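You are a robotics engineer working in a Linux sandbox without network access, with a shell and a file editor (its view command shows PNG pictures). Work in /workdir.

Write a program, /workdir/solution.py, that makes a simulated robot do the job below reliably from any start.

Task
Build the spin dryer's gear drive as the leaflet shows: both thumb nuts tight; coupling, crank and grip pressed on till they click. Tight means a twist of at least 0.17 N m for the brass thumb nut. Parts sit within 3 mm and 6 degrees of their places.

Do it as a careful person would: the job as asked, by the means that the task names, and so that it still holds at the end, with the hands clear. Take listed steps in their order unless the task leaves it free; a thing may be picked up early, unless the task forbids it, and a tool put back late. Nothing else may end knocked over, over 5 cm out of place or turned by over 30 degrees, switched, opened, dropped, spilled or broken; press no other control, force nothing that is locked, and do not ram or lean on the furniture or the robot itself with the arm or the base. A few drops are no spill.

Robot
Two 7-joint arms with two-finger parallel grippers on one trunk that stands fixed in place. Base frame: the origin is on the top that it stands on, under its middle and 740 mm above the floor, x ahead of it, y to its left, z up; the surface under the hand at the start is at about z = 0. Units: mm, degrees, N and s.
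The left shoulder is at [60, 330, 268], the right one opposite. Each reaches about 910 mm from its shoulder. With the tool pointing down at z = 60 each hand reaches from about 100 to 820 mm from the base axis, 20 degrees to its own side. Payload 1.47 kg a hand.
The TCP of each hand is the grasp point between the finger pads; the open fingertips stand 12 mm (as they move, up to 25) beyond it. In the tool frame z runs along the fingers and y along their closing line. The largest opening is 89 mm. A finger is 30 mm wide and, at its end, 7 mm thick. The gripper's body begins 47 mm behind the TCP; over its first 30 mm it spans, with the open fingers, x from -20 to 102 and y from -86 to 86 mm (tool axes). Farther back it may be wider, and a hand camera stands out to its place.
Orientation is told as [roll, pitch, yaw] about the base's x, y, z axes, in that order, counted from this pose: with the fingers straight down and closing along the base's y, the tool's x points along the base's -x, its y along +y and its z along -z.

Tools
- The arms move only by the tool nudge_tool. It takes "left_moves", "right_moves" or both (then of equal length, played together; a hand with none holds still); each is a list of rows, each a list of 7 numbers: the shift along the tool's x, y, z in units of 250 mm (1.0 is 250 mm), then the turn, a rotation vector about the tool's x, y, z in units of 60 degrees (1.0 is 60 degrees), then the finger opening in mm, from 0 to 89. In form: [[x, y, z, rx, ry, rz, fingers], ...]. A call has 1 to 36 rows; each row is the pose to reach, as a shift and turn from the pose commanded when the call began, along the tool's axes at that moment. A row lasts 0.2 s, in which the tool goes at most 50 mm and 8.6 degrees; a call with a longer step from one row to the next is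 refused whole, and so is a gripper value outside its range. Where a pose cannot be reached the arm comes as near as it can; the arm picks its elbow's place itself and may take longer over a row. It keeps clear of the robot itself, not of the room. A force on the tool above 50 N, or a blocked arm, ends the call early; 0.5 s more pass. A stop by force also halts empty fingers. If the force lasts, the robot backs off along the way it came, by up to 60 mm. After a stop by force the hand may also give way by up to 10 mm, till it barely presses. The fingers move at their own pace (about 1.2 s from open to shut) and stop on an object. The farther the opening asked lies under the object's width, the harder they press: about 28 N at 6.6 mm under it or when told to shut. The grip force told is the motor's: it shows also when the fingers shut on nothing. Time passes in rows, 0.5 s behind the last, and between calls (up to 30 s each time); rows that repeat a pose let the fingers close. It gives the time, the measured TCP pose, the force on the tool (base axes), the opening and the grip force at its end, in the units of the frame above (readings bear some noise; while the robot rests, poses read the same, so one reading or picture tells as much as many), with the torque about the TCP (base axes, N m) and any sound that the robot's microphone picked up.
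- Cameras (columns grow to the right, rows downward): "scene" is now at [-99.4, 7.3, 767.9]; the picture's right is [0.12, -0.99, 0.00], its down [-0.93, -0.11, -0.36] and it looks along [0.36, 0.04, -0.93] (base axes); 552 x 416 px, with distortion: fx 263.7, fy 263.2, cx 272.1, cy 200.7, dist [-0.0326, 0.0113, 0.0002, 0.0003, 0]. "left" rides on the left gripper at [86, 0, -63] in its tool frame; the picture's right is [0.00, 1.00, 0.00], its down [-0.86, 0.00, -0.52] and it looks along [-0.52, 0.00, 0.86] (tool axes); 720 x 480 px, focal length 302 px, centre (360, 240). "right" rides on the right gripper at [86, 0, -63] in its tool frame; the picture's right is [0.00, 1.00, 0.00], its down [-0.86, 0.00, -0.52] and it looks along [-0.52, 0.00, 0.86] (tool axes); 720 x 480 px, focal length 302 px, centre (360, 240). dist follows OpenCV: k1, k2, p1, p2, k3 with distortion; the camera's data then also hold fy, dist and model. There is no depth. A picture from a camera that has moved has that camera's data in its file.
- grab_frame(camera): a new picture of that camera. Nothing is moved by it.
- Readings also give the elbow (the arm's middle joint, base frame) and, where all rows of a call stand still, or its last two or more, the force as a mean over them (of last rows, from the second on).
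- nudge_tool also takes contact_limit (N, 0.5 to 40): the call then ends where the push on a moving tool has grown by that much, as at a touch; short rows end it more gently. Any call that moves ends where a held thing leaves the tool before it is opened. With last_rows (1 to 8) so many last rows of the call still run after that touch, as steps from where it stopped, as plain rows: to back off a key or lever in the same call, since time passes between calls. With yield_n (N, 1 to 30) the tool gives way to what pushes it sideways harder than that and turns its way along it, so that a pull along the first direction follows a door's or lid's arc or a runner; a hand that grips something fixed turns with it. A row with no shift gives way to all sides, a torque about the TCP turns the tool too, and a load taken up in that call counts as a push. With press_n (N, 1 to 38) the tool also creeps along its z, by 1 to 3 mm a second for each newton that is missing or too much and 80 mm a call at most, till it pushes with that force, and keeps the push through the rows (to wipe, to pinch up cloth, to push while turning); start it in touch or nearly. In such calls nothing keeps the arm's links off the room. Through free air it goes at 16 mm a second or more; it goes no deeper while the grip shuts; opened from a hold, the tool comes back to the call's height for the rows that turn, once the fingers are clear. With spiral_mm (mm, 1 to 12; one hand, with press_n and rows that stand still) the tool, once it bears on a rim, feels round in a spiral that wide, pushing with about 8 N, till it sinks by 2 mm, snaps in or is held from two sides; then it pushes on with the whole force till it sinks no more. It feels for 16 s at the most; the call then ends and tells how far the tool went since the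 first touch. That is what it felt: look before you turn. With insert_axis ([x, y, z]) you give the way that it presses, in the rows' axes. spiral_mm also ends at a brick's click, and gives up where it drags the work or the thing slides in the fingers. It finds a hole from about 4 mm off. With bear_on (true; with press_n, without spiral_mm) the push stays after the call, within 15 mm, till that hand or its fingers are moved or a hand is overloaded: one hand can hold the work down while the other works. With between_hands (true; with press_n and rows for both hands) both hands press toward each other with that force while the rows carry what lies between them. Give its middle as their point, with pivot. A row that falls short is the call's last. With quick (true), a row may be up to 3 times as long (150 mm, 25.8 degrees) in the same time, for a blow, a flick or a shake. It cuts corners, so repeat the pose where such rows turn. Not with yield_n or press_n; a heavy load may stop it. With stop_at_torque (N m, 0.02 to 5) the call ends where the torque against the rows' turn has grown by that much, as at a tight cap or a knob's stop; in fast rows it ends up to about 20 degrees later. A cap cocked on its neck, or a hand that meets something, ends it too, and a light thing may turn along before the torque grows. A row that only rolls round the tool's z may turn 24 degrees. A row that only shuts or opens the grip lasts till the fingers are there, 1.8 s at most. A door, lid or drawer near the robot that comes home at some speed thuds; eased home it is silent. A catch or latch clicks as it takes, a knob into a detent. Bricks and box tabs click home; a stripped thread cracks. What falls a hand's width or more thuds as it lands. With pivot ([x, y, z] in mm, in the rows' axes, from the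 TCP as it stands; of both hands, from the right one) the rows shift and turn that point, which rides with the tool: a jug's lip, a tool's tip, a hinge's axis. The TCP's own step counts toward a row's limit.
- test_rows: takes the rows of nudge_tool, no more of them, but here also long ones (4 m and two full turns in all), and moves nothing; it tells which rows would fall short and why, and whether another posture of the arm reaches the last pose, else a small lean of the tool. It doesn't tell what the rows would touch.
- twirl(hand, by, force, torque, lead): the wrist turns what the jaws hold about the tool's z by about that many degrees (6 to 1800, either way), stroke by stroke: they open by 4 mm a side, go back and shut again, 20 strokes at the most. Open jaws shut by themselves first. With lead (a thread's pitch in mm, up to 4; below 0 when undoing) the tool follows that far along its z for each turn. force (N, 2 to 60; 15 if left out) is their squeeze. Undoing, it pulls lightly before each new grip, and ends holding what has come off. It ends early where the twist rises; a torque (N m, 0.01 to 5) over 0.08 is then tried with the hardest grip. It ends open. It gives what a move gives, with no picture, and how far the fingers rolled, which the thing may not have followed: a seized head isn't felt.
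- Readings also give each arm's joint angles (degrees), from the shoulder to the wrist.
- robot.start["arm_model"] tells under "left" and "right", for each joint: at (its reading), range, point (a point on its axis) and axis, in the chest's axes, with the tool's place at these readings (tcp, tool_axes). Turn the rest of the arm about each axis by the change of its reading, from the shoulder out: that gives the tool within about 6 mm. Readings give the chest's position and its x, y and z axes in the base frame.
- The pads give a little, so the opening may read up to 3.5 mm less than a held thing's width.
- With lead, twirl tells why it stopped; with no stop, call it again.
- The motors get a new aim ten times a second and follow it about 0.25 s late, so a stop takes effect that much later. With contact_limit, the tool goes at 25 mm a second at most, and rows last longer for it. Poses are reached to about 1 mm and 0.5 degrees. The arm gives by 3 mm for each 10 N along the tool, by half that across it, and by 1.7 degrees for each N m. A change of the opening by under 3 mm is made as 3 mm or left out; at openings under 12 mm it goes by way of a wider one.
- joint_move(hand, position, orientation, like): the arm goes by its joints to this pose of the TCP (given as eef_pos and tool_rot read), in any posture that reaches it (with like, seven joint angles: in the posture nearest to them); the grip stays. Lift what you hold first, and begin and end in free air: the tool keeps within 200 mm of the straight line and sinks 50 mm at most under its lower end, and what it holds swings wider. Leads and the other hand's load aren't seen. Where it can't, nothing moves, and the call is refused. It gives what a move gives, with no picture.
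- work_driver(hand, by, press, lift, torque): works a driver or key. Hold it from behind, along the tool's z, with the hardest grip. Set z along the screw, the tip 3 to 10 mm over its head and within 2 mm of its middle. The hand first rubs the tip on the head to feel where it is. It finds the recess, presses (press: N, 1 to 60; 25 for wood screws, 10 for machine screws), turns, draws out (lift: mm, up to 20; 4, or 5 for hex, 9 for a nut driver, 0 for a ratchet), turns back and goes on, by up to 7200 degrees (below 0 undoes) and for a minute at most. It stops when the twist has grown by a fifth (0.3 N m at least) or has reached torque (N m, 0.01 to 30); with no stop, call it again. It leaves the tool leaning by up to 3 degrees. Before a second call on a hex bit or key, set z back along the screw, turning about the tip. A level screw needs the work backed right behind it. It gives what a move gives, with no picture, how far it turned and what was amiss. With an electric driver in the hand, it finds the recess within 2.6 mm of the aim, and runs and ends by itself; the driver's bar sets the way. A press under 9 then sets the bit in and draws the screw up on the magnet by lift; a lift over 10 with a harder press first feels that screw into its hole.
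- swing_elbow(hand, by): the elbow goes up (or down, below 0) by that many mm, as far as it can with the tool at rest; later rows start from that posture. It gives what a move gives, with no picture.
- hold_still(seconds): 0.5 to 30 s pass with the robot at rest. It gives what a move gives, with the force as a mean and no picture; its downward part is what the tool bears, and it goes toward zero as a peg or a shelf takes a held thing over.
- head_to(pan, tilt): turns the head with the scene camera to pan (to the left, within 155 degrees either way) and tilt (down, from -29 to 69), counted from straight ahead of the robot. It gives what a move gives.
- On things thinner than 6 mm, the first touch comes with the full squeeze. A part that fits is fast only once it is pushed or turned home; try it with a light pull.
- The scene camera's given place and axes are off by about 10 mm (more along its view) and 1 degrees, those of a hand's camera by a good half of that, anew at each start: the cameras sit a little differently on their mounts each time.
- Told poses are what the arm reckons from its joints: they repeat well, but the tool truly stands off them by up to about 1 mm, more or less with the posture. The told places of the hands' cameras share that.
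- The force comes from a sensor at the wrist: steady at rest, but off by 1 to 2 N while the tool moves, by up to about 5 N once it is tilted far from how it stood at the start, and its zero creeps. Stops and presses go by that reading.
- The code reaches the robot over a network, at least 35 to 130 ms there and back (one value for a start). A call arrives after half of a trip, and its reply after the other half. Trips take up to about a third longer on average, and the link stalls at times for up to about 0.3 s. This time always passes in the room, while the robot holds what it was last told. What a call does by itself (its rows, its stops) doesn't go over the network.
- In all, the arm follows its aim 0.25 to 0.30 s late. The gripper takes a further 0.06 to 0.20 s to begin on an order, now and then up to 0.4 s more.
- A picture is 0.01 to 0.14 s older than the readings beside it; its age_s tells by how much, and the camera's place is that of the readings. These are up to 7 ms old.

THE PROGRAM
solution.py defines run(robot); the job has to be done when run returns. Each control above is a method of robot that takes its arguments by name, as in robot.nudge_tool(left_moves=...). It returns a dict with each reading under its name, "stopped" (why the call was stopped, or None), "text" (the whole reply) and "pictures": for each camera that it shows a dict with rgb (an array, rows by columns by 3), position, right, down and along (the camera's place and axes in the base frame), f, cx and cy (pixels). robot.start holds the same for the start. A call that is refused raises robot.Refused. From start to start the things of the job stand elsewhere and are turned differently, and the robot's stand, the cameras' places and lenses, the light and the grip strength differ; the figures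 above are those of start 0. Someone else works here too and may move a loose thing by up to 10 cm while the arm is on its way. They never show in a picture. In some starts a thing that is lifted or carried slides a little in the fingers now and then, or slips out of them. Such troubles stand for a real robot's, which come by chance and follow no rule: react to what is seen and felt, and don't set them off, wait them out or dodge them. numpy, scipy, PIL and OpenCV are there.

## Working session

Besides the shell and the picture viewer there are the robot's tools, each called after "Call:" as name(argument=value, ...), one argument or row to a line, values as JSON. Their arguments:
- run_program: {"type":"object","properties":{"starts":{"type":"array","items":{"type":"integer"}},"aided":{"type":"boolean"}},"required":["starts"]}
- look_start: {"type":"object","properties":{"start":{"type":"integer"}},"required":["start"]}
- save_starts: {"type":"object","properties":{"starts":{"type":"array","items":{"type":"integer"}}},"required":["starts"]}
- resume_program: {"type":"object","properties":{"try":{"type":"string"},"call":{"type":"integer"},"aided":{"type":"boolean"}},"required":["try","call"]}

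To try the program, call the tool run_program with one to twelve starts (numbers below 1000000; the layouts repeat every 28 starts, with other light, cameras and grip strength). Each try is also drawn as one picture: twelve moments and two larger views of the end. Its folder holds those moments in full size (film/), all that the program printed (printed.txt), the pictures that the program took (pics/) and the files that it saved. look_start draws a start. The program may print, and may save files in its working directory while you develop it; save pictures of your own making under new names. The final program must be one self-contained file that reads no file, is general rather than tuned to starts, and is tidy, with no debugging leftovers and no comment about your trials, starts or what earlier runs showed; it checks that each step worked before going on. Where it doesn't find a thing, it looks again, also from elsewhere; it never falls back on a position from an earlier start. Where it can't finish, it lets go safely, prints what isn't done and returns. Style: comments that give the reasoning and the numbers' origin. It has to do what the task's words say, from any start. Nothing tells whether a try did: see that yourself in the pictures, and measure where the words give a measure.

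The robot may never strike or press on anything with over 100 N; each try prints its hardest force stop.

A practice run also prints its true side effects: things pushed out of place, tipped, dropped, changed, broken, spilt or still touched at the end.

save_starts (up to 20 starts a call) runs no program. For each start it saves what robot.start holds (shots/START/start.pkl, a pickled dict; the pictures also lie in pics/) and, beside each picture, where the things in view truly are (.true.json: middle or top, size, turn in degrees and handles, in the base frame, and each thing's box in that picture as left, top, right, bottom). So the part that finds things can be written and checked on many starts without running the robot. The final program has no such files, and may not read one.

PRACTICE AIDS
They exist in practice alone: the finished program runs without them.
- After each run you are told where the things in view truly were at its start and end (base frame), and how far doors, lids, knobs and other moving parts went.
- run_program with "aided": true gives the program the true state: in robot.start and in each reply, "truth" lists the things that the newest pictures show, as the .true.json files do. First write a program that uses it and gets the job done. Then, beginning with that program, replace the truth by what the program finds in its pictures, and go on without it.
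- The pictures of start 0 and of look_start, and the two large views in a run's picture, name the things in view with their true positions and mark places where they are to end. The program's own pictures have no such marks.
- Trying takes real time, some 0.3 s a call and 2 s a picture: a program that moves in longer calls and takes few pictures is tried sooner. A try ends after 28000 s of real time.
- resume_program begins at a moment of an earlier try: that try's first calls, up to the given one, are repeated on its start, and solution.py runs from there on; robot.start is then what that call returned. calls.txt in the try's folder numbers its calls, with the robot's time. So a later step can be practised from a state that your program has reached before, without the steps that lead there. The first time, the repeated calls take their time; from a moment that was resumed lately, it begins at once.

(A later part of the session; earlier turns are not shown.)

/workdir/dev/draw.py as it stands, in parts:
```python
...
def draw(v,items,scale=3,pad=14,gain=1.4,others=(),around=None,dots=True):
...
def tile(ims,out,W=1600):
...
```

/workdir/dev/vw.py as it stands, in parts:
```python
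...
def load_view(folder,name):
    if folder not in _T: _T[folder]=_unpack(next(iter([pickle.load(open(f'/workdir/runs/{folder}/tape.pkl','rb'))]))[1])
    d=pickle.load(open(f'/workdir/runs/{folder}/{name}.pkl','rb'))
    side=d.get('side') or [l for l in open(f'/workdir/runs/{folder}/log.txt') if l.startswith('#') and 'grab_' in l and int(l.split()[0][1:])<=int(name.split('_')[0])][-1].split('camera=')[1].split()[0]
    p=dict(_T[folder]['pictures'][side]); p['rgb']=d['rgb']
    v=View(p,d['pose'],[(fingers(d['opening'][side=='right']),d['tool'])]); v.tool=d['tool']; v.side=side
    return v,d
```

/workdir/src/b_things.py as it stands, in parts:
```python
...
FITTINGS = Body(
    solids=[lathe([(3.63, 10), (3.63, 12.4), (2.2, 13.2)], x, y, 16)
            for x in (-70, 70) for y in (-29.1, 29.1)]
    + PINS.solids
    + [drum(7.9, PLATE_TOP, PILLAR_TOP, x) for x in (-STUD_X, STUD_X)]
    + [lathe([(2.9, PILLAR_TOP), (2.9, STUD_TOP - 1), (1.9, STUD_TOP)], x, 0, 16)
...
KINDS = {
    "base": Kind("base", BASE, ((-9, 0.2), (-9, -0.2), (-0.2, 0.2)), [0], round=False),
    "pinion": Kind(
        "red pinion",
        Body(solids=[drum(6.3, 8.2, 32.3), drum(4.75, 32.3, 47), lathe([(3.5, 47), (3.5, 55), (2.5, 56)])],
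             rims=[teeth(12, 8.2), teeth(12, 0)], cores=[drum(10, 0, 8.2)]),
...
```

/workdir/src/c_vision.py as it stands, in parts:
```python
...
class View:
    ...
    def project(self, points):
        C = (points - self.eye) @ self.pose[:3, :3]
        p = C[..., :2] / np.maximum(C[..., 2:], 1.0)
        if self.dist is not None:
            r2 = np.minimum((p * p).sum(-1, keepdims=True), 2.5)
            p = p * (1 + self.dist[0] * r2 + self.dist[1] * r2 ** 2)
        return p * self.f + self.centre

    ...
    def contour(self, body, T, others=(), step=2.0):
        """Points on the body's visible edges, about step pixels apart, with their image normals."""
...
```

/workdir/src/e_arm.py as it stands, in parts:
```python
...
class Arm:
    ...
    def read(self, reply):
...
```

Call:
run_program(
  starts=[13,16,24,17,18,19,20,21],
  aided=true,
)

```text
start 13: the program ran to its end; ended at 1238 s after 546 calls; force stops 0; side effects: none; picture: runs/031_start13/film.png
truly, at the start (base frame, mm): red pinion middle [250.0, -37.0, 28.0], turned -111.0 degrees; white double gear middle [161.0, -28.0, 16.0], turned 156.0 degrees; black spacer middle [202.0, -117.0, 7.0], turned -12.0 degrees; yellow crank gear middle [187.0, -208.0, 31.0], turned -95.0 degrees; silver bridge plate middle [339.0, -507.0, 18.0], turned -112.0 degrees; brass thumb nut middle [32.0, -461.0, 7.0], turned 59.0 degrees; brass thumb nut middle [212.0, -461.0, 7.0], turned -89.0 degrees; green coupling middle [207.0, -298.0, 8.0], turned -171.0 degrees; grey crank middle [472.0, -517.0, 11.0], turned -177.0 degrees; black crank grip middle [142.0, -394.0, 11.0], turned -167.0 degrees; gear drive leaflet middle [586.0, -150.0, 133.0], turned -83.0 degrees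; yellow spares bin middle [356.0, -797.0, 35.0], turned -96.0 degrees
truly, at the end (base frame, mm): white double gear middle [301.0, -233.0, 28.0], turned 19.0 degrees; yellow crank gear middle [302.0, -197.0, 54.0], turned -88.0 degrees; silver bridge plate middle [302.0, -227.0, 48.0], turned -91.0 degrees; brass thumb nut middle [303.0, -139.0, 59.0], turned 36.0 degrees; brass thumb nut middle [301.0, -315.0, 58.0], turned -73.0 degrees; green coupling middle [302.0, -267.0, 68.0], turned -99.0 degrees; grey crank middle [302.0, -166.0, 93.0], turned -91.0 degrees; black crank grip middle [303.0, -134.0, 104.0], turned 170.0 degrees; gear drive leaflet middle [586.0, -150.0, 133.0], turned -83.0 degrees; yellow spares bin middle [577.0, 320.0, 35.0], turned -93.0 degrees; yellow spares bin middle [357.0, 333.0, 35.0], turned -88.0 degrees; bridge rest middle [339.0, -510.0, 7.0], turned -113.0 degrees
done: 10 troubles 1 cpu 160

start 16: the program ran to its end; ended at 1052 s after 496 calls; force stops 0; side effects: none; picture: runs/031_start16/film.png
truly, at the start (base frame, mm): red pinion middle [73.0, 73.0, 28.0], turned -133.0 degrees; white double gear middle [194.0, 154.0, 16.0], turned -171.0 degrees; black spacer middle [87.0, 209.0, 7.0], turned 27.0 degrees; yellow crank gear middle [312.0, 4.0, 31.0], turned -32.0 degrees; silver bridge plate middle [446.0, -253.0, 18.0], turned -28.0 degrees; brass thumb nut middle [297.0, -369.0, 7.0], turned 28.0 degrees; brass thumb nut middle [361.0, -311.0, 7.0], turned 163.0 degrees; green coupling middle [384.0, -71.0, 8.0], turned -142.0 degrees; grey crank middle [219.0, -221.0, 11.0], turned -129.0 degrees; black crank grip middle [224.0, -322.0, 11.0], turned 45.0 degrees; gear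 drive leaflet middle [497.0, 56.0, 133.0], turned -46.0 degrees; bridge rest middle [449.0, -254.0, 7.0], turned -28.0 degrees; yellow spares bin middle [631.0, -448.0, 35.0], turned -55.0 degrees
truly, at the end (base frame, mm): red pinion middle [241.0, -84.0, 40.0], turned -88.0 degrees; white double gear middle [220.0, -58.0, 28.0], turned 120.0 degrees; yellow crank gear middle [196.0, -30.0, 54.0], turned -175.0 degrees; silver bridge plate middle [215.0, -54.0, 48.0], turned -49.0 degrees; brass thumb nut middle [273.0, -121.0, 58.0], turned 102.0 degrees; brass thumb nut middle [159.0, 13.0, 58.0], turned -39.0 degrees; green coupling middle [241.0, -84.0, 67.0], turned -7.0 degrees; grey crank middle [175.0, -5.0, 92.0], turned -50.0 degrees; black crank grip middle [155.0, 20.0, 103.0], turned -38.0 degrees; gear drive leaflet middle [497.0, 56.0, 133.0], turned -46.0 degrees; bridge rest middle [448.0, -254.0, 7.0], turned -28.0 degrees
done: 10 troubles 7 cpu 121

start 24: the program ran to its end; ended at 1083 s after 478 calls; force stops 0; side effects: none; picture: runs/031_start24/film.png
truly, at the start (base frame, mm): red pinion middle [118.0, 183.0, 28.0], turned -18.0 degrees; white double gear middle [113.0, 71.0, 16.0], turned -71.0 degrees; black spacer middle [335.0, -170.0, 7.0], turned -74.0 degrees; yellow crank gear middle [271.0, 129.0, 31.0], turned 68.0 degrees; silver bridge plate middle [255.0, -354.0, 18.0], turned -129.0 degrees; brass thumb nut middle [349.0, 69.0, 7.0], turned -113.0 degrees; brass thumb nut middle [368.0, -60.0, 7.0], turned 41.0 degrees; green coupling middle [320.0, -125.0, 8.0], turned 176.0 degrees; grey crank middle [48.0, -197.0, 11.0], turned -95.0 degrees; black crank grip middle [123.0, 0.0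, 11.0], turned -176.0 degrees; bridge rest middle [253.0, -356.0, 7.0], turned -129.0 degrees; gear drive leaflet middle [519.0, -137.0, 133.0], turned -104.0 degrees; yellow spares bin middle [393.0, -653.0, 35.0], turned -100.0 degrees; yellow spares bin middle [173.0, -631.0, 35.0], turned -106.0 degrees
truly, at the end (base frame, mm): red pinion middle [214.0, -99.0, 40.0], turned 16.0 degrees; white double gear middle [220.0, -67.0, 28.0], turned 26.0 degrees; yellow crank gear middle [227.0, -30.0, 54.0], turned 17.0 degrees; silver bridge plate middle [222.0, -60.0, 48.0], turned -101.0 degrees; brass thumb nut middle [205.0, -146.0, 58.0], turned -11.0 degrees; brass thumb nut middle [237.0, 26.0, 58.0], turned -178.0 degrees; green coupling middle [214.0, -99.0, 68.0], turned -18.0 degrees; grey crank middle [233.0, 2.0, 92.0], turned -102.0 degrees; black crank grip middle [239.0, 33.0, 103.0], turned -177.0 degrees; gear drive leaflet middle [519.0, -137.0, 133.0], turned -104.0 degrees; bridge rest middle [253.0, -356.0, 7.0], turned -129.0 degrees
done: 10 troubles 0 cpu 106

start 17: the program ran to its end; ended at 1043 s after 471 calls; force stops 0; side effects: none; picture: runs/031_start17/film.png
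truly, at the start (base frame, mm): red pinion middle [357.0, -116.0, 28.0], turned 17.0 degrees; white double gear middle [177.0, -151.0, 16.0], turned -145.0 degrees; black spacer middle [212.0, -335.0, 7.0], turned -13.0 degrees; yellow crank gear middle [273.0, -136.0, 31.0], turned 157.0 degrees; silver bridge plate middle [330.0, -507.0, 18.0], turned -64.0 degrees; brass thumb nut middle [390.0, -350.0, 7.0], turned 32.0 degrees; brass thumb nut middle [202.0, -567.0, 7.0], turned -66.0 degrees; green coupling middle [165.0, -335.0, 8.0], turned -128.0 degrees; grey crank middle [295.0, -689.0, 11.0], turned -88.0 degrees; black crank grip middle [107.0, -524.0, 11.0], turned -3.0 degrees
truly, at the end (base frame, mm): red pinion middle [294.0, -349.0, 40.0], turned -175.0 degrees; white double gear middle [296.0, -315.0, 28.0], turned 106.0 degrees; yellow crank gear middle [298.0, -278.0, 54.0], turned -149.0 degrees; silver bridge plate middle [297.0, -309.0, 48.0], turned -94.0 degrees; brass thumb nut middle [302.0, -221.0, 58.0], turned 130.0 degrees; brass thumb nut middle [290.0, -397.0, 58.0], turned -68.0 degrees; green coupling middle [294.0, -349.0, 67.0], turned -54.0 degrees; grey crank middle [301.0, -246.0, 92.0], turned -95.0 degrees; black crank grip middle [303.0, -214.0, 103.0], turned -153.0 degrees; gear drive leaflet middle [542.0, -366.0, 133.0], turned -93.0 degrees; bridge rest middle [331.0, -509.0, 7.0], turned -64.0 degrees
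done: 10 troubles 4 cpu 93

start 18: the program ran to its end; ended at 1370 s after 637 calls; force stops 1, the hardest at 50 N; side effects: none; picture: runs/031_start18/film.png
truly, at the start (base frame, mm): red pinion middle [444.0, -92.0, 28.0], turned -112.0 degrees; white double gear middle [411.0, -214.0, 16.0], turned 129.0 degrees; black spacer middle [393.0, -125.0, 7.0], turned 154.0 degrees; yellow crank gear middle [243.0, -25.0, 31.0], turned -114.0 degrees; silver bridge plate middle [333.0, -438.0, 18.0], turned -115.0 degrees; brass thumb nut middle [119.0, -155.0, 7.0], turned -99.0 degrees; brass thumb nut middle [325.0, -164.0, 7.0], turned -52.0 degrees; green coupling middle [189.0, -448.0, 8.0], turned 81.0 degrees; grey crank middle [142.0, -234.0, 11.0], turned 90.0 degrees; black crank grip middle [194.0, -348.0, 11.0], turned -176.0 degrees; yellow spares bin middle [219.0, -779.0, 35.0], turned -105.0 degrees; yellow spares bin middle [439.0, -796.0, 35.0], turned -99.0 degrees; gear drive leaflet middle [576.0, -244.0, 133.0], turned -97.0 degrees; bridge rest middle [332.0, -440.0, 7.0], turned -115.0 degrees
truly, at the end (base frame, mm): red pinion middle [249.0, -246.0, 40.0], turned -38.0 degrees; white double gear middle [254.0, -213.0, 28.0], turned -87.0 degrees; black spacer middle [260.0, -177.0, 17.0], turned -132.0 degrees; yellow crank gear middle [260.0, -177.0, 54.0], turned -34.0 degrees; silver bridge plate middle [255.0, -207.0, 49.0], turned -100.0 degrees; brass thumb nut middle [240.0, -293.0, 58.0], turned -90.0 degrees; brass thumb nut middle [270.0, -120.0, 59.0], turned 171.0 degrees; green coupling middle [249.0, -246.0, 68.0], turned -131.0 degrees; grey crank middle [264.0, -147.0, 93.0], turned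 -97.0 degrees; black crank grip middle [268.0, -115.0, 105.0], turned 73.0 degrees; gear drive leaflet middle [576.0, -244.0, 133.0], turned -97.0 degrees; bridge rest middle [332.0, -440.0, 7.0], turned -114.0 degrees
done: 10 troubles 5 cpu 146

start 19: the program ran to its end; ended at 1111 s after 520 calls; force stops 0; side effects: none; picture: runs/031_start19/film.png
truly, at the start (base frame, mm): red pinion middle [236.0, -111.0, 28.0], turned 142.0 degrees; white double gear middle [40.0, 128.0, 16.0], turned -156.0 degrees; black spacer middle [108.0, -135.0, 7.0], turned 125.0 degrees; yellow crank gear middle [89.0, 36.0, 31.0], turned 30.0 degrees; silver bridge plate middle [355.0, -153.0, 18.0], turned -40.0 degrees; brass thumb nut middle [497.0, -208.0, 7.0], turned -45.0 degrees; brass thumb nut middle [345.0, 98.0, 7.0], turned 78.0 degrees; green coupling middle [270.0, -216.0, 8.0], turned 53.0 degrees; grey crank middle [74.0, -215.0, 11.0], turned 114.0 degrees; black crank grip middle [439.0, -73.0, 11.0], turned 122.0 degrees; yellow spares bin middle [563.0, -429.0, 35.0], turned -63.0 degrees; gear drive leaflet middle [483.0, 182.0, 133.0], turned -65.0 degrees; bridge rest middle [357.0, -155.0, 7.0], turned -40.0 degrees; yellow spares bin middle [740.0, -297.0, 35.0], turned -57.0 degrees
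truly, at the end (base frame, mm): red pinion middle [234.0, -10.0, 40.0], turned -136.0 degrees; white double gear middle [216.0, 19.0, 28.0], turned 140.0 degrees; yellow crank gear middle [197.0, 50.0, 54.0], turned 136.0 degrees; silver bridge plate middle [213.0, 23.0, 49.0], turned -58.0 degrees; brass thumb nut middle [167.0, 99.0, 59.0], turned -158.0 degrees; brass thumb nut middle [259.0, -51.0, 64.0], turned 76.0 degrees; green coupling middle [270.0, -216.0, 8.0], turned 53.0 degrees; grey crank middle [74.0, -215.0, 11.0], turned 114.0 degrees; black crank grip middle [439.0, -73.0, 11.0], turned 122.0 degrees; gear drive leaflet middle [483.0, 182.0, 133.0], turned -65.0 degrees; bridge rest middle [348.0, -140.0, 7.0], turned -40.0 degrees; yellow spares bin middle [-38.0, 527.0, 35.0], turned -55.0 degrees
done: 6 troubles 12 cpu 193

start 20: the program ran to its end; ended at 692 s after 294 calls; force stops 4, the hardest at 80 N; side effects: none; picture: runs/031_start20/film.png
truly, at the start (base frame, mm): red pinion middle [381.0, 110.0, 28.0], turned 69.0 degrees; white double gear middle [175.0, 162.0, 16.0], turned 33.0 degrees; black spacer middle [165.0, 84.0, 7.0], turned -3.0 degrees; yellow crank gear middle [114.0, 1.0, 31.0], turned -158.0 degrees; silver bridge plate middle [221.0, -305.0, 18.0], turned -96.0 degrees; brass thumb nut middle [58.0, -239.0, 7.0], turned 124.0 degrees; brass thumb nut middle [67.0, 126.0, 7.0], turned -170.0 degrees; green coupling middle [346.0, 39.0, 8.0], turned 81.0 degrees; grey crank middle [145.0, -203.0, 11.0], turned -3.0 degrees; black crank grip middle [-58.0, -84.0, 11.0], turned -31.0 degrees; gear drive leaflet middle [514.0, -47.0, 133.0], turned -94.0 degrees; bridge rest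 middle [220.0, -307.0, 7.0], turned -96.0 degrees; yellow spares bin middle [414.0, -612.0, 35.0], turned -98.0 degrees
truly, at the end (base frame, mm): red pinion middle [214.0, -65.0, 40.0], turned -81.0 degrees; white double gear middle [218.0, -32.0, 28.0], turned 119.0 degrees; yellow crank gear middle [224.0, 4.0, 54.0], turned 109.0 degrees; silver bridge plate middle [219.0, -25.0, 49.0], turned -99.0 degrees; brass thumb nut middle [58.0, -239.0, 7.0], turned 124.0 degrees; brass thumb nut middle [233.0, 61.0, 59.0], turned -63.0 degrees; green coupling middle [346.0, 39.0, 8.0], turned 81.0 degrees; grey crank middle [145.0, -203.0, 11.0], turned -3.0 degrees; black crank grip middle [-58.0, -84.0, 11.0], turned -31.0 degrees; gear drive leaflet middle [515.0, -48.0, 133.0], turned -94.0 degrees
done: 6 troubles 8 cpu 109

start 21: the program ran to its end; ended at 923 s after 420 calls; force stops 0; side effects: none; picture: runs/031_start21/film.png
truly, at the start (base frame, mm): red pinion middle [76.0, -76.0, 28.0], turned 165.0 degrees; white double gear middle [416.0, -217.0, 16.0], turned 76.0 degrees; black spacer middle [472.0, -304.0, 7.0], turned 42.0 degrees; yellow crank gear middle [203.0, -372.0, 31.0], turned 132.0 degrees; silver bridge plate middle [378.0, -537.0, 18.0], turned -103.0 degrees; brass thumb nut middle [317.0, -155.0, 7.0], turned 146.0 degrees; brass thumb nut middle [284.0, -699.0, 7.0], turned -5.0 degrees; green coupling middle [212.0, -624.0, 8.0], turned -86.0 degrees; grey crank middle [271.0, -521.0, 11.0], turned 85.0 degrees; black crank grip middle [509.0, -538.0, 11.0], turned -72.0 degrees; gear drive leaflet middle [621.0, -244.0, 133.0], turned -87.0 degrees; yellow spares bin middle [412.0, -870.0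, 35.0], turned -92.0 degrees; yellow spares bin middle [560.0, 260.0, 35.0], turned -89.0 degrees; bridge rest middle [377.0, -539.0, 7.0], turned -103.0 degrees
truly, at the end (base frame, mm): white double gear middle [321.0, -311.0, 28.0], turned 38.0 degrees; black spacer middle [319.0, -275.0, 17.0], turned 15.0 degrees; yellow crank gear middle [319.0, -274.0, 54.0], turned 93.0 degrees; silver bridge plate middle [321.0, -304.0, 48.0], turned -87.0 degrees; brass thumb nut middle [316.0, -217.0, 59.0], turned 138.0 degrees; brass thumb nut middle [326.0, -392.0, 58.0], turned -106.0 degrees; green coupling middle [323.0, -345.0, 68.0], turned -24.0 degrees; grey crank middle [317.0, -242.0, 92.0], turned -87.0 degrees; black crank grip middle [315.0, -210.0, 103.0], turned -166.0 degrees; gear drive leaflet middle [621.0, -244.0, 133.0], turned -87.0 degrees; bridge rest middle [377.0, -539.0, 7.0], turned -102.0 degrees; yellow spares bin middle [560.0, 260.0, 35.0], turned -89.0 degrees
done: 10 troubles 0 cpu 80
```

```bash
cd /workdir && for s in 13 16 17 18 19 20; do echo == $s; grep -n "^!!" runs/031_start$s/log.txt | cut -c1-210; done; cat dev/seg.sh
```

```text
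== 13
134:!! the yellow crank gear is not where it was
== 16
58:!! the right arm did not get there: stopped (right hand): the held thing left the tool; the commanded pose is now the measured one
59:!! the red pinion slipped out of the fingers
197:!! the right arm did not get there: stopped in row 17 (right hand): the held thing left the tool; the commanded pose is now the measured one
198:!! the black spacer slipped out of the fingers
245:!! the yellow crank gear is not where it was
539:!! the left arm did not get there: stopped (left hand): the held thing left the tool; the commanded pose is now the measured one
540:!! the grey crank slipped out of the fingers
== 17
61:!! the white double gear is not where it was
391:!! there is no room to look from several sides
488:!! the right arm finds no free way
544:!! the black crank grip lies otherwise than it seemed
== 18
243:!! the brass thumb nut is not on its pin
285:!! the brass thumb nut is not where it was
302:!! the brass thumb nut lies otherwise than it seemed
333:!! the brass thumb nut is not on its pin
377:!! the brass thumb nut is not where it was
== 19
356:!! the brass thumb nut is not on its pin
375:!! the brass thumb nut lies otherwise than it seemed
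389:!! the brass thumb nut slipped out of the fingers
410:!! the brass thumb nut lies otherwise than it seemed
420:!! the brass thumb nut lies otherwise than it seemed
430:!! the brass thumb nut is not where it was
455:!! the brass thumb nut is not where it was
521:!! the brass thumb nut is not where it was
540:!! no hand can get at the brass thumb nut
585:!! the brass thumb nut is not where it was
643:!! the brass thumb nut is not where it was
693:!! the brass thumb nut is not where it was
== 20
205:!! the right arm did not get there: stopped (right hand): the force on the tool passed its limit at 64 N (the readings are from after the stop); the commanded pose is now the measured one
210:!! the right arm did not get there: stopped (right hand): the force on the tool passed its limit at 64 N (the readings are from after the stop); the commanded pose is now the measured one
376:!! no hand can get at the brass thumb nut
387:!! no hand can get at the brass thumb nut
395:!! no hand can get at the brass thumb nut
403:!! no hand can get at the brass thumb nut
411:!! no hand can get at the brass thumb nut
419:!! no hand can get at the brass thumb nut
#!/bin/bash
# seg.sh folder pattern nlines [occurrence]
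f=$(ls -d /workdir/runs/$1)/log.txt; n=$(grep -n "$2" $f | sed -n "${4:-1}p" | cut -d: -f1); sed -n "$n,+$3p" $f | sed 's/contact_limit/cl/; s/(right hand)//; s/(left hand)//; s/nudge //; s/  */ /g' | grep -v "grab_" | cut -c1-${W:-170}
```

```bash
cd /workdir && sed -n 222,290p runs/031_start18/log.txt | grep -v "^#" | cut -c1-200; echo; sed -n 335,390p runs/031_start19/log.txt | grep -v "^#"| cut -c1-200; ls runs/031_start18 runs/031_start19 | grep nut_after.png; grep -h "INSPECT nut" runs/031*/log.txt runs/028*/log.txt | grep -o " m[0-9.]*" | sort | uniq -c | tr '\n' ' '; cat dev/m.py
```

```text
  held [-0.4  0.1 28.5] m0.79 TRUTH d[  0.9   0.9 -78.5] y-51.0 t0 z[79.0, 92.0]
MOUNT nut spin 285 rate 4.1
  load [-0.4  0.  29. ] [-0. -0.  0.] m0.69 TRUTH d[-0.2  0.4 -0.3] y134.0 t0 z[75.0, 88.0]
  base [ 254.3 -205.2   -0.6] y-99.7 t0.0 m0.15 pinion:-1(0.25) white:-13(0.34) yellow:20(0.26)
  insert to z 80.3
  gap 6.5 side [ 0.1 -1.1]
  base [ 254.6 -203.7   -0.2] y-99.7 t0.0 m0.18 pinion:2(0.21) white:-13(0.24) yellow:13(0.05)
  INSPECT nut [ 1.5 -0.1 -0.4] y-74.8 t0.0 m0.21 TRUTH d[-1.   1.6 -6.1] y134.0 t0 z[58.0, 71.0]
!! the brass thumb nut is not on its pin
CIRCLE [ 269. -117.   60.]
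  FREE nut 0.36 [ 273.9 -110.9   58.2] y4.7 t54.2 on base [-94.8   3.5  58.4] y104.3 t54.2 TRUTH d[ 1.5  4.5 -2. ] y134.0 t0 z[58.0, 71.0] 3s
TAKE nut left [ 9.2  8.4 25.6] lean 54 rate 20.0 cpu 57
  seen nut [ 274.  -111.8   58.2] y5.6 t54.2 d [ 0.1 -1. ] m0.48 TRUTH d[ 1.7  3.5 -2. ] y134.0 t0 z[58.0, 71.0]
  seen nut [ 275.4 -110.7   58.2] y6.0 t54.2 d [1.4 1.2] m0.34 TRUTH d[ 3.1  4.6 -2. ] y134.0 t0 z[58.0, 71.0]
  held [-13.9  -0.3  24.7] m0.33 TRUTH d[  3.3   6.2 -80. ] y136.0 t0 z[136.0, 149.0]
SETDOWN nut left
  load [-9.4 -0.4 21.5] [-0.  0. -0.] m0.26 TRUTH d[2.4 1.9 0.1] y122.0 t54 z[18.0, 50.0]
TAKE nut right [ 0.   0.  28.4] lean 0 rate 13.6 cpu 60
  seen nut None d [0. 0.] m0.08 TRUTH d[11.   8.  -0.5] y115.0 t0 z[0.0, 13.0]
!! the brass thumb nut is not where it was
CIRCLE [270. -30.   0.]

  load [-0.5 -0.1 29.3] [0. 0. 0.] m0.74 TRUTH d[-0.2 -0.2 -0.1] y95.0 t0 z[75.0, 88.0]
  base [212.7  22.8  -1.6] y-58.2 t0.0 m0.19 pinion:-0(0.08) white:-12(0.04) yellow:9(0.28)
  insert to z 79.8
  gap 6.7 side [-0.2  1.8]
  base [213.   22.3  -0.7] y-58.2 t0.0 m0.20 pinion:1(0.17) white:-12(0.03) yellow:14(0.13)
  INSPECT nut [-1.5  0.2  7.6] y74.5 t0.0 m0.69 TRUTH d[-0.2 -0.2  1.4] y89.0 t0 z[58.0, 71.0]
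SCREW
  base [213.4  21.5  -0.6] y-58.2 t0.0 m0.23 pinion:-2(0.43) white:-12(0.02) yellow:5(0.09)
  INSPECT nut [-2.4  0.3  7.5] y74.5 t0.0 m0.72 TRUTH d[-0.2 -0.2  1.4] y89.0 t0 z[58.0, 71.0]
!! the brass thumb nut is not on its pin
CIRCLE [260. -53.  58.]
  FREE nut 0.40 [253.3 -54.3  62.1] y115.9 t56.0 on base [85.5 -6.  62.7] y174.1 t56.0 TRUTH d[-1.7  0.3  1.7] y89.0 t0 z[58.0, 71.0] 4s
TAKE nut left [-4.5  8.7 27.1] lean 49 rate 18.4 cpu 68
  seen nut [263.5 -46.   69.3] y-62.8 t124.0 d [10.2  8.3] m0.59 TRUTH d[0.6 1.3 1.7] y89.0 t0 z[58.0, 71.0]
!! the brass thumb nut lies otherwise than it seemed
TAKE nut left [ 8.6 16.5 -1.5] lean 117 rate 21.8 cpu 72
  seen nut [263.8 -45.7  69.3] y-63.2 t124.0 d [0.3 0.4] m0.52 TRUTH d[0.8 1.7 1.7] y89.0 t0 z[58.0, 71.0]
  seen nut [264.  -45.9  69.3] y-65.8 t124.0 d [ 0.3 -0.3] m0.37 TRUTH d[0.9 1.6 1.7] y89.0 t0 z[58.0, 71.0]
!! the brass thumb nut slipped out of the fingers
CIRCLE [256. -53. 129.]
168_nut_after.png
230_nut_after.png
323_nut_after.png
330_nut_after.png
332_nut_after.png
363_nut_after.png
387_nut_after.png
390_nut_after.png
392_nut_after.png
423_nut_after.png
195_nut_after.png
198_nut_after.png
200_nut_after.png
233_nut_after.png
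251_nut_after.png
254_nut_after.png
      1  m0.15       1  m0.21       1  m0.34       1  m0.46       1  m0.51       3  m0.59       2  m0.61       1  m0.62       1  m0.63       1  m0.64       2  m0.65       2  m0.66       1  m0.67       2  m0.68       6  m0.69       5  m0.70       2  m0.71       8  m0.72       5  m0.74       8  m0.75       7  m0.76       7  m0.77       8  m0.78       7  m0.79       4  m0.80       3  m0.81       6  m0.82       2  m0.83       5  m0.84       5  m0.85 # montage of the left halves (overlay) of saved pictures: m.py folder name...
import sys,glob,numpy as np,cv2
from PIL import Image
exec(open('/workdir/dev/draw.py').read().split('def tile')[1].join(['def tile','']))
f=glob.glob('/workdir/runs/'+sys.argv[1]+'*')[0]; ims=[]
for n in sys.argv[2:]:
    p=sorted(glob.glob(f'{f}/{n}*.png'))[0]; im=np.array(Image.open(p).convert('RGB'))
    h,w=im.shape[:2]
    im=im[:,:w//2] if w>900 or (im[:,:w//2]==im[:,w-w//2:]).all(2).mean()>.5 else im[:h//2]
    s=min(1,520/max(im.shape[:2])); im=cv2.resize(im,None,fx=s,fy=s,interpolation=cv2.INTER_AREA).copy()
    cv2.putText(im,p.split('/')[-1][:-4],(3,14),0,.5,(255,255,0),1); ims.append(im)
tile(ims,'/workdir/dev/v.png')
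```

```bash
cd /workdir && cat src/c_vision.py
```

```text
# ---------------------------------------------------------------------------------------------
# Matching bodies to pictures by their edges
# ---------------------------------------------------------------------------------------------

def told_pose(picture):
    T = shift(*picture["position"])
    T[:3, :3] = Rotation.from_matrix(np.array([picture[k] for k in ("right", "down", "along")]).T).as_matrix()
    return T


class View:
    """One picture, taken from pose."""

    def __init__(self, picture, pose, hiding=()):
        self.rgb = picture["rgb"]
        self.image = cv2.GaussianBlur(self.rgb.astype(np.float32), (0, 0), 0.6)
        self.pose = pose
        self.eye = self.pose[:3, 3]
        self.f = np.array([picture["f"], picture.get("fy", picture["f"])])
        self.centre = np.array([picture["cx"], picture["cy"]]) - 0.5  # pixel middles are whole
        self.dist = picture.get("dist")
        self.size = np.array(self.rgb.shape[1::-1])
        self.hiding = list(hiding)  # (body, pose) of what the hand itself puts into the picture

    def project(self, points):
        C = (points - self.eye) @ self.pose[:3, :3]
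        p = C[..., :2] / np.maximum(C[..., 2:], 1.0)
        if self.dist is not None:
            r2 = np.minimum((p * p).sum(-1, keepdims=True), 2.5)
            p = p * (1 + self.dist[0] * r2 + self.dist[1] * r2 ** 2)
        return p * self.f + self.centre

    def shows(self, pixels, border=3):
        return ((pixels > border) & (pixels < self.size - 1 - border)).all(-1)

    def colours(self, pixels):
        p = pixels.astype(np.float32)
        return cv2.remap(self.image, p[..., 0], p[..., 1], cv2.INTER_LINEAR,
                         borderMode=cv2.BORDER_REPLICATE)

    def contour(self, body, T, others=(), step=2.0):
        """Points on the body's visible edges, about step pixels apart, with their image normals."""
        starts, ends = [], []
        for k, lump in enumerate(body.solids + body.rims):
            if k < len(body.solids):
                flat = self.project(carry(T, lump)).astype(np.float32)
                lump = lump[cv2.convexHull(flat, returnPoints=False)[:, 0]]
            starts.append(lump)
            ends.append(np.roll(lump, -1, 0))
        A, B = np.vstack(starts), np.vstack(ends)
        along = self.project(carry(T, B)) - self.project(carry(T, A))
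        length = norm(along, axis=1) + 1e-9
        run = np.r_[0, np.cumsum(np.minimum(length, 1000))]
        at = np.arange(step / 2, run[-1], step)
        k = np.searchsorted(run, at) - 1
        own = A[k] + (B - A)[k] * ((at - run[k]) / np.diff(run)[k])[:, None]
        normals = (along[:, ::-1] * [1, -1] / length[:, None])[k]
        points = carry(T, own)
        seen = self.shows(self.project(points))
        eye = carry(inv(T), self.eye)
        seen[seen] = ~body.hides(eye, 2 * own[seen] - eye if body.matt else own[seen], -0.12)
        for other, U in self.hiding + list(others):
            back = inv(U)
            seen[seen] = ~other.hides(carry(back, self.eye), carry(back, points[seen]), 0.7)
        return points[seen], normals[seen]

    def edges(self, pixels, normals, reach):
        """The offset of the strongest near edge along each normal, and its strength from 0 to 1."""
        t = np.arange(-reach - 1, reach + 1.01, 0.5)
        line = pixels[:, None] + t[None, :, None] * normals[:, None]
        sideways = normals[:, None, ::-1] * [-1, 1]
        profile = sum(self.colours(line + s * sideways) for s in (-0.8, 0, 0.8)) / 3
        g = norm(profile[:, 2:] - profile[:, :-2], axis=2)
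        t = t[2:-2]
        peak = (g[:, 1:-1] >= g[:, :-2]) & (g[:, 1:-1] > g[:, 2:])
        k = np.argmax(peak * g[:, 1:-1] * np.exp(-(t / reach) ** 2), axis=1)
        a, b, c = (g[np.arange(len(g)), k + i] for i in range(3))
        offset = t[k] + 0.25 * (a - c) / np.minimum(a - 2 * b + c, -1e-6)
        return offset, np.where(peak.any(1), np.clip(b / 12, 0, 1), 0)  # 12 grey levels: beyond grain

    def agreement(self, body, T, others):
        """For points on the body's visible edges, from 0 to 1: how well the picture bears them out."""
        points, normals = self.contour(body, T, others)
        if len(points) < 10:
            return np.zeros(1)
        offset, strength = self.edges(self.project(points), normals, 2.0)
        return strength * np.exp(-(offset / 0.8) ** 2)

    def match(self, body, T, others=()):
        return float(self.agreement(body, T, others).mean())

    def support(self, body, T, others=()):
        """The same by length instead of by share, beyond what chance gives."""
        return float((self.agreement(body, T, others) - 0.15).sum())

    def misfit(self, group, others, width, nudges):
        """For points on the edges of a group: how each small motion moves them, where the picture has them, how clearly."""
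        found = [self.contour(b, U, [*others, *group[:k], *group[k + 1:]]) for k, (b, U) in enumerate(group)]
        points, normals = (np.vstack(column) for column in zip(*found))
        if not len(points):
            return np.zeros((0, len(nudges))), [], []
        pixels = self.project(points)
        moves = [((self.project(carry(nudge, points)) - pixels) * normals).sum(1) for nudge in nudges]
        return np.transpose(moves), *self.edges(pixels, normals, width)

    def fit(self, body, T, sigma, frame=None, others=(), riders=(), reach=6, also=()):
        """The pose near T in which the body's edges lie on those in this picture, and in the views also.

        sigma tells how far it may be shifted and turned along the axes of frame (0: not at all).
        others stand in the way, riders move with it, and reach is the first search width in pixels.
        """
        frame = shift(*T[:3, 3]) if frame is None else frame
        sigma = np.array(sigma, float)
        free = np.nonzero(sigma)[0]
        x = np.zeros(6)

        def motion(x):
            return frame @ shift(*x[:3]) @ turn(*x[3:]) @ inv(frame)

        for width in [w for w in (30, 25, 20, 15, 10, 6, 4, 3, 2, 1.5, 1.5) if w <= reach]:
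            now = motion(x)
            group = [(b, now @ U) for b, U in [(body, T), *riders]]
            nudges = [motion(x + 0.01 * np.eye(6)[k]) @ inv(now) for k in free]
            found = [view.misfit(group, others, width, nudges) for view in (self, *also)]
            moves, offset, strength = (np.concatenate(column) for column in zip(*found))
            J = moves / 0.01
            step = np.zeros(len(free))
            for power in (1, 1, 1, 2, 2, 2):  # edges that don't agree count less and less
                w = strength / (1 + ((offset - J @ step) / (width / 4)) ** 2) ** power
                step = np.linalg.solve(J.T @ (J * w[:, None]) + np.diag(sigma[free] ** -2),
                                       J.T @ (w * offset) - x[free] / sigma[free] ** 2)
            x[free] += step
        return motion(x) @ T

    def outline(self, body, T):
        """The body's convex lumps as polygons in the picture."""
        return [cv2.convexHull(self.project(carry(T, v)).astype(np.float32))[:, 0] for v in body.lumps]

    def cover(self, things):
        """The pixels that these (body, pose) take up."""
        polygons = [p for body, T in things for p in self.outline(body, T)]
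        return filled(polygons, self.size) > 0

    def at_height(self, pixel, z):
        """Where a pixel's line of sight passes that height (for the hand cameras: no distortion)."""
        ray = self.pose[:3, :3] @ np.r_[(pixel - self.centre) / self.f, 1]
        return self.eye + ray * (z - self.eye[2]) / min(ray[2], -1e-3)


def filled(polygons, size):
    mask = np.zeros(size[::-1], np.uint8)
    for p in polygons:
        cv2.fillConvexPoly(mask, np.clip(p * 16, -1e6, 1e6).round().astype(np.int32), 1, shift=4)
    return mask


def disc(width):
    return cv2.getStructuringElement(cv2.MORPH_ELLIPSE, (width, width))
```

```bash
cd /workdir && ls runs/031_start18 | grep -E "^1[3-6][0-9].*png" | tr '\n' ' '; ls runs/031_start19 | grep -E "^2[45][0-9].*png"| tr '\n' ' '; grep -n "  base\|INSPECT" runs/031_start18/log.txt | sed -n 1,24p | cut -c1-120; python dev/m.py 031_start18 163 168 225 230; cp dev/v.png dev/v2.png;  python dev/m.py 031_start19 251 254; cat dev/vw.py; cat dev/draw.py
```

```text
131_bridge_seen.png 133_bridge_seen.png 137_bridge_shut.png 140_bridge_load.png 150_bridge_after.png 153_nut_seen.png 155_nut_seen.png 159_nut_shut.png 162_nut_load.png 168_nut_after.png 242_nut_shut.png 245_nut_load.png 251_nut_after.png 254_nut_after.png 81:  base [ 256.4 -206.3   -0.2] y-99.5 t0.0 m0.69 
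90:  base [ 256.9 -206.1   -0.3] y-99.5 t0.0 m0.61 
91:  INSPECT pinion [-0.   0.   0.4] y-31.8 t0.0 m0.61 TRUTH d[1.4 0.6 0.1] y109.0 t0 z[12.0, 68.0]
111:  base [ 256.3 -206.6    0.1] y-99.5 t0.0 m0.55 pinion:-1(0.52)
119:  base [ 256.3 -206.7   -0. ] y-99.5 t0.0 m0.59 pinion:-1(0.63)
120:  INSPECT white [0.1 0.  0.3] y-173.7 t0.0 m0.74 TRUTH d[ 1.3 -0.2  0.2] y-144.0 t0 z[12.0, 44.0]
139:  base [ 256.4 -206.7    0. ] y-99.4 t0.0 m0.65 pinion:-1(0.74) white:-15(0.43)
147:  base [ 256.2 -206.6    0.1] y-99.4 t0.0 m0.62 pinion:-2(0.90) white:-14(0.57)
148:  INSPECT spacer [0.2 0.2 0.2] y-179.9 t0.0 m0.79 TRUTH d[ 0.3 -0.3 -0.3] y-126.0 t0 z[10.0, 23.0]
170:  base [ 255.9 -206.4   -0. ] y-99.7 t0.0 m0.48 pinion:-2(0.83) white:-13(0.63)
179:  base [ 255.9 -206.4   -0.1] y-99.8 t0.0 m0.64 pinion:-2(0.86) white:-14(0.69)
180:  INSPECT yellow [ 0.2 -0.3  0.2] y-164.9 t0.0 m0.67 TRUTH d[ 0.7 -0.   0.2] y-15.0 t0 z[23.0, 85.0]
199:  base [ 255.6 -205.9   -0. ] y-99.8 t0.0 m0.39 pinion:-1(0.73) white:-13(0.70) yellow:22(0.48)
212:  base [ 255.7 -205.8   -0. ] y-99.7 t0.0 m0.63 pinion:-1(0.51) white:-13(0.49) yellow:22(0.45)
213:  INSPECT bridge [ 0.9 -0.3  2.8] y-0.5 t0.0 m0.86 TRUTH d[0.2 0.4 1.8] y-100.0 t0 z[45.0, 52.0]
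232:  base [ 254.3 -205.2   -0.6] y-99.7 t0.0 m0.15 pinion:-1(0.25) white:-13(0.34) yellow:20(0.26)
241:  base [ 254.6 -203.7   -0.2] y-99.7 t0.0 m0.18 pinion:2(0.21) white:-13(0.24) yellow:13(0.05)
242:  INSPECT nut [ 1.5 -0.1 -0.4] y-74.8 t0.0 m0.21 TRUTH d[-1.   1.6 -6.1] y134.0 t0 z[58.0, 71.0]
322:  base [ 254.1 -204.7   -0.5] y-99.6 t0.0 m0.13 pinion:2(0.15) white:-13(0.17) yellow:14(0.18)
331:  base [ 254.4 -203.8   -0.1] y-99.6 t0.0 m0.17 pinion:6(0.27) white:-13(0.12) yellow:3(0.09)
332:  INSPECT nut [ 0.9 -0.2 -0.4] y135.3 t0.0 m0.15 TRUTH d[-1.3  2.  -6. ] y-116.0 t0 z[58.0, 71.0]
452:  base [ 254.  -205.    -0.7] y-99.5 t0.0 m0.11 pinion:6(0.09) white:-13(0.08) yellow:0(0.14)
461:  base [ 254.6 -204.1   -0.2] y-99.7 t0.0 m0.20 pinion:7(0.15) white:-13(0.06) yellow:1(0.11)
462:  INSPECT nut [1.4 0.2 6.3] y75.1 t0.0 m0.34 TRUTH d[-0.7  1.3  0.6] y170.0 t0 z[58.0, 71.0]
exec(open('/workdir/dev/replay.py').read())
_T={}
def load_view(folder,name):
    if folder not in _T: _T[folder]=_unpack(next(iter([pickle.load(open(f'/workdir/runs/{folder}/tape.pkl','rb'))]))[1])
    d=pickle.load(open(f'/workdir/runs/{folder}/{name}.pkl','rb'))
    side=d.get('side') or [l for l in open(f'/workdir/runs/{folder}/log.txt') if l.startswith('#') and 'grab_' in l and int(l.split()[0][1:])<=int(name.split('_')[0])][-1].split('camera=')[1].split()[0]
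    p=dict(_T[folder]['pictures'][side]); p['rgb']=d['rgb']
    v=View(p,d['pose'],[(fingers(d['opening'][side=='right']),d['tool'])]); v.tool=d['tool']; v.side=side
    return v,d
from PIL import Image
def draw(v,items,scale=3,pad=14,gain=1.4,others=(),around=None,dots=True):
    P=[v.project(v.contour(b,T,others,step=1.5)[0]) for b,T in items]; P=np.vstack(P+[np.zeros((0,2))])
    Q=P if around is None else v.project(np.atleast_2d(around))
    if not len(Q): Q=np.array([[0,0],v.size])
    lo=np.clip(Q.min(0)-pad,0,v.size-10).astype(int);hi=np.clip(Q.max(0)+pad,lo+10,v.size).astype(int)
    im=cv2.resize(v.rgb[lo[1]:hi[1],lo[0]:hi[0]],None,fx=scale,fy=scale,interpolation=cv2.INTER_CUBIC)
    im=(255*(im/255.)**(1/gain)).astype(np.uint8)
    if dots:
      for p in ((P-lo+.5)*scale-.5).round().astype(int):
        if 0<=p[0]<im.shape[1] and 0<=p[1]<im.shape[0]: im[p[1],p[0]]=(255,0,255)
    return im
def tile(ims,out,W=1600):
    rows=[[]];x=0
    for im in ims:
        if x+im.shape[1]>W and rows[-1]: rows.append([]);x=0
        rows[-1].append(im);x+=im.shape[1]
    W=max(sum(i.shape[1] for i in r) for r in rows)
    H=sum(max(i.shape[0] for i in r) for r in rows);o=np.zeros((H,W,3),np.uint8);y=0
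    for r in rows:
        x=0
        for im in r: o[y:y+im.shape[0],x:x+im.shape[1]]=im;x+=im.shape[1]
        y+=max(i.shape[0] for i in r)
    Image.fromarray(o).save(out)Traceback (most recent call last):
  File "/workdir/dev/m.py", line 7, in <module>
    p=sorted(glob.glob(f'{f}/{n}*.png'))[0]; im=np.array(Image.open(p).convert('RGB'))
      ~~~~~~~~~~~~~~~~~~~~~~~~~~~~~~~~~~^^^
IndexError: list index out of range
```

View /workdir/dev/v.png

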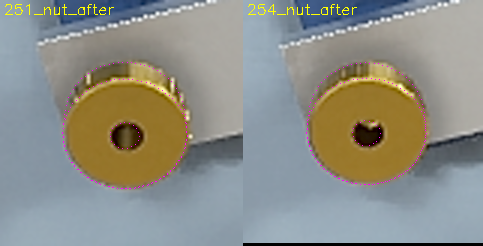

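```bash
cd /workdir && cat > dev/g6.py <<'E'
exec(open('/workdir/dev/vw.py').read()); exec(open('/workdir/dev/draw.py').read())
ims=[]
for f,n in [a.split(':') for a in sys.argv[1:]]:
    v,d=load_view(f,n); items=[(FITTINGS if k=='base' else KINDS[k].body,T) for k,T,pl in d['all'] if pl or k=='base']
    im=v.rgb.copy()
    for i,(b,T) in enumerate(items):
        for p in v.project(v.contour(b,T,items[:i]+items[i+1:],step=3)[0]).round().astype(int): im[p[1],p[0]]=(255,0,255)
    ims.append(im)
tile(ims,'/workdir/dev/v.png')
E
python dev/g6.py 031_start18:162_nut_load 031_start19:251_nut_after
```

```text
(no output)
```

View /workdir/dev/v.png

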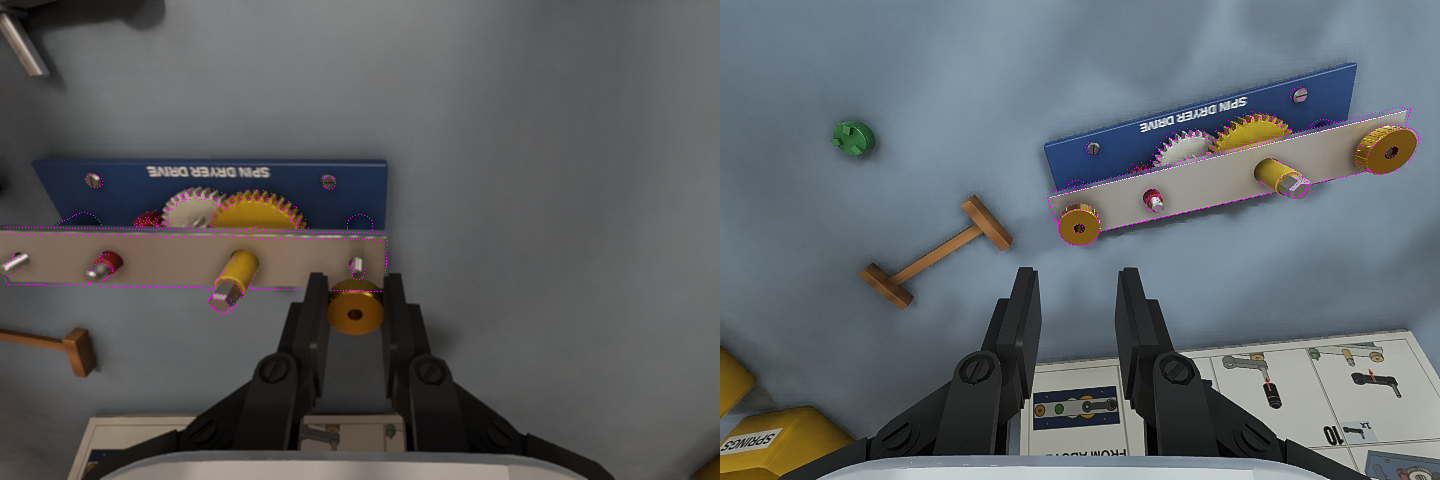

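```bash
cd /workdir && for f in runs/031* runs/028*; do echo -n "${f#runs/} "; grep -h "INSPECT bridge" $f/log.txt | tail -1 | cut -c17-60 | tr '\n' ' '; grep -A100000 "INSPECT bridge" $f/log.txt | grep "^  base" | grep -o " m[0-9.]*" | head -12| tr -d '\n'; echo; done; sed -n 345,358p runs/031_start19/log.txt | cut -c1-200
```

```text
031_start13  [0.6 0.3 0.3] y-0.1 t0.0 m0.89 TRUTH d[-0.2  m0.53 m0.55 m0.67 m0.65 m0.56 m0.49 m0.54 m0.59 m0.58 m0.67 m0.61 m0.41
031_start16  [-0.1 -0.5  0.5] y-0.0 t0.0 m0.89 TRUTH d[-  m0.58 m0.65 m0.59 m0.60 m0.66 m0.41 m0.58 m0.55 m0.55 m0.60 m0.69 m0.41
031_start17  [-0.7  0.2  2.4] y-0.2 t0.0 m0.83 TRUTH d[   m0.45 m0.47 m0.58 m0.38 m0.39 m0.18 m0.32 m0.33 m0.18 m0.33 m0.37 m0.37
031_start18  [ 0.9 -0.3  2.8] y-0.5 t0.0 m0.86 TRUTH d[0  m0.15 m0.18 m0.13 m0.17 m0.11 m0.20 m0.46 m0.29 m0.46 m0.33 m0.55 m0.59
031_start19  [-0.4 -0.8  3.7] y0.0 t0.0 m0.87 TRUTH d[-0  m0.59 m0.61 m0.62 m0.38 m0.26 m0.19 m0.20 m0.23
031_start20  [ 0.  -0.4  2.5] y-0.1 t0.0 m0.83 TRUTH d[0  m0.44 m0.36 m0.56 m0.29 m0.44
031_start21  [0.7 0.1 1.6] y-0.0 t0.0 m0.88 TRUTH d[ 0.   m0.49 m0.68 m0.48 m0.41 m0.44 m0.26 m0.31 m0.27 m0.21 m0.22 m0.51 m0.65
031_start24  [0.  0.5 2.5] y-0.1 t0.0 m0.82 TRUTH d[0.3   m0.25 m0.30 m0.30 m0.19 m0.31 m0.49 m0.62 m0.63 m0.29 m0.27 m0.39 m0.53
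028_start10  [0.  0.7 3.1] y0.1 t0.0 m0.79 TRUTH d[-0.3   m0.44 m0.27 m0.27 m0.22 m0.74 m0.29 m0.32 m0.34 m0.17 m0.33 m0.16 m0.46
028_start13  [ 0.2 -0.4  0.4] y-0.0 t0.0 m0.90 TRUTH d[   m0.60 m0.58 m0.56 m0.47 m0.51 m0.55 m0.40 m0.45 m0.31 m0.56 m0.63 m0.40
028_start16 
028_start24 
028_start5  [-0.   0.5  2.2] y-0.2 t0.0 m0.86 TRUTH d[0  m0.24 m0.29 m0.37 m0.22 m0.53 m0.28 m0.34 m0.33 m0.27 m0.52 m0.68 m0.39
028_start7  [-0.3  0.1  1.9] y0.1 t0.0 m0.86 TRUTH d[ 0  m0.31 m0.51 m0.52 m0.23 m0.59 m0.50 m0.59 m0.54 m0.49 m0.57 m0.33 m0.42
028_start8  [ 0.7 -0.5  0.5] y-0.1 t0.0 m0.90 TRUTH d[-  m0.55 m0.61 m0.60 m0.59 m0.62 m0.60 m0.70 m0.78 m0.55 m0.69 m0.61 m0.56
028_start9  [-0.4  0.3  1.3] y-0.3 t0.0 m0.86 TRUTH d[   m0.49 m0.59 m0.63 m0.57 m0.61 m0.50 m0.72 m0.73 m0.43 m0.62 m0.54 m0.50
#249 nudge r1[0 0 0 0 0 0 31.7] | t580 258.7 -50.3 86.4 / 0.4 0.2 16.5 F -0.1 -0.2 0.1 Tz 0.0 w 32.0 0.0   
#250 nudge r7[0.1 0.3 -74.5 0 0 0 31.7] | t582 257.6 -51.2 157.3 / 0.3 0.3 17.1 F -0.1 -0.1 0.1 Tz -0.01 w 32.0 0.0   
#251 grab_ camera=right 
  base [213.   22.3  -0.7] y-58.2 t0.0 m0.20 pinion:1(0.17) white:-12(0.03) yellow:14(0.13)
  INSPECT nut [-1.5  0.2  7.6] y74.5 t0.0 m0.69 TRUTH d[-0.2 -0.2  1.4] y89.0 t0 z[58.0, 71.0]
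SCREW
#252 nudge r1[0 0 0 0 0 0 33.8] | t583 257.6 -51.2 157.1 / 0.3 0.3 17.1 F -0.2 -0.2 0 Tz -0.01 w 32.0 0.1   
#253 joint hand=right | t584 258.7 -51.6 167.6 / 0.1 -0.1 16.1 F 0 -0.4 0.3 Tz -0.01 w 32.0 0.0 q 54 -20 0 148 0 52 -142  
#254 grab_ camera=right 
  base [213.4  21.5  -0.6] y-58.2 t0.0 m0.23 pinion:-2(0.43) white:-12(0.02) yellow:5(0.09)
  INSPECT nut [-2.4  0.3  7.5] y74.5 t0.0 m0.72 TRUTH d[-0.2 -0.2  1.4] y89.0 t0 z[58.0, 71.0]
!! the brass thumb nut is not on its pin
#255 nudge r3[0 0 0 0 0 0 33.8] | t586 258.7 -51.6 167.6 / 0.1 -0.1 16.1 F 0.1 -0.2 0.2 Tz 0.0 w 32.0 0.1   
CIRCLE [260. -53.  58.]
```

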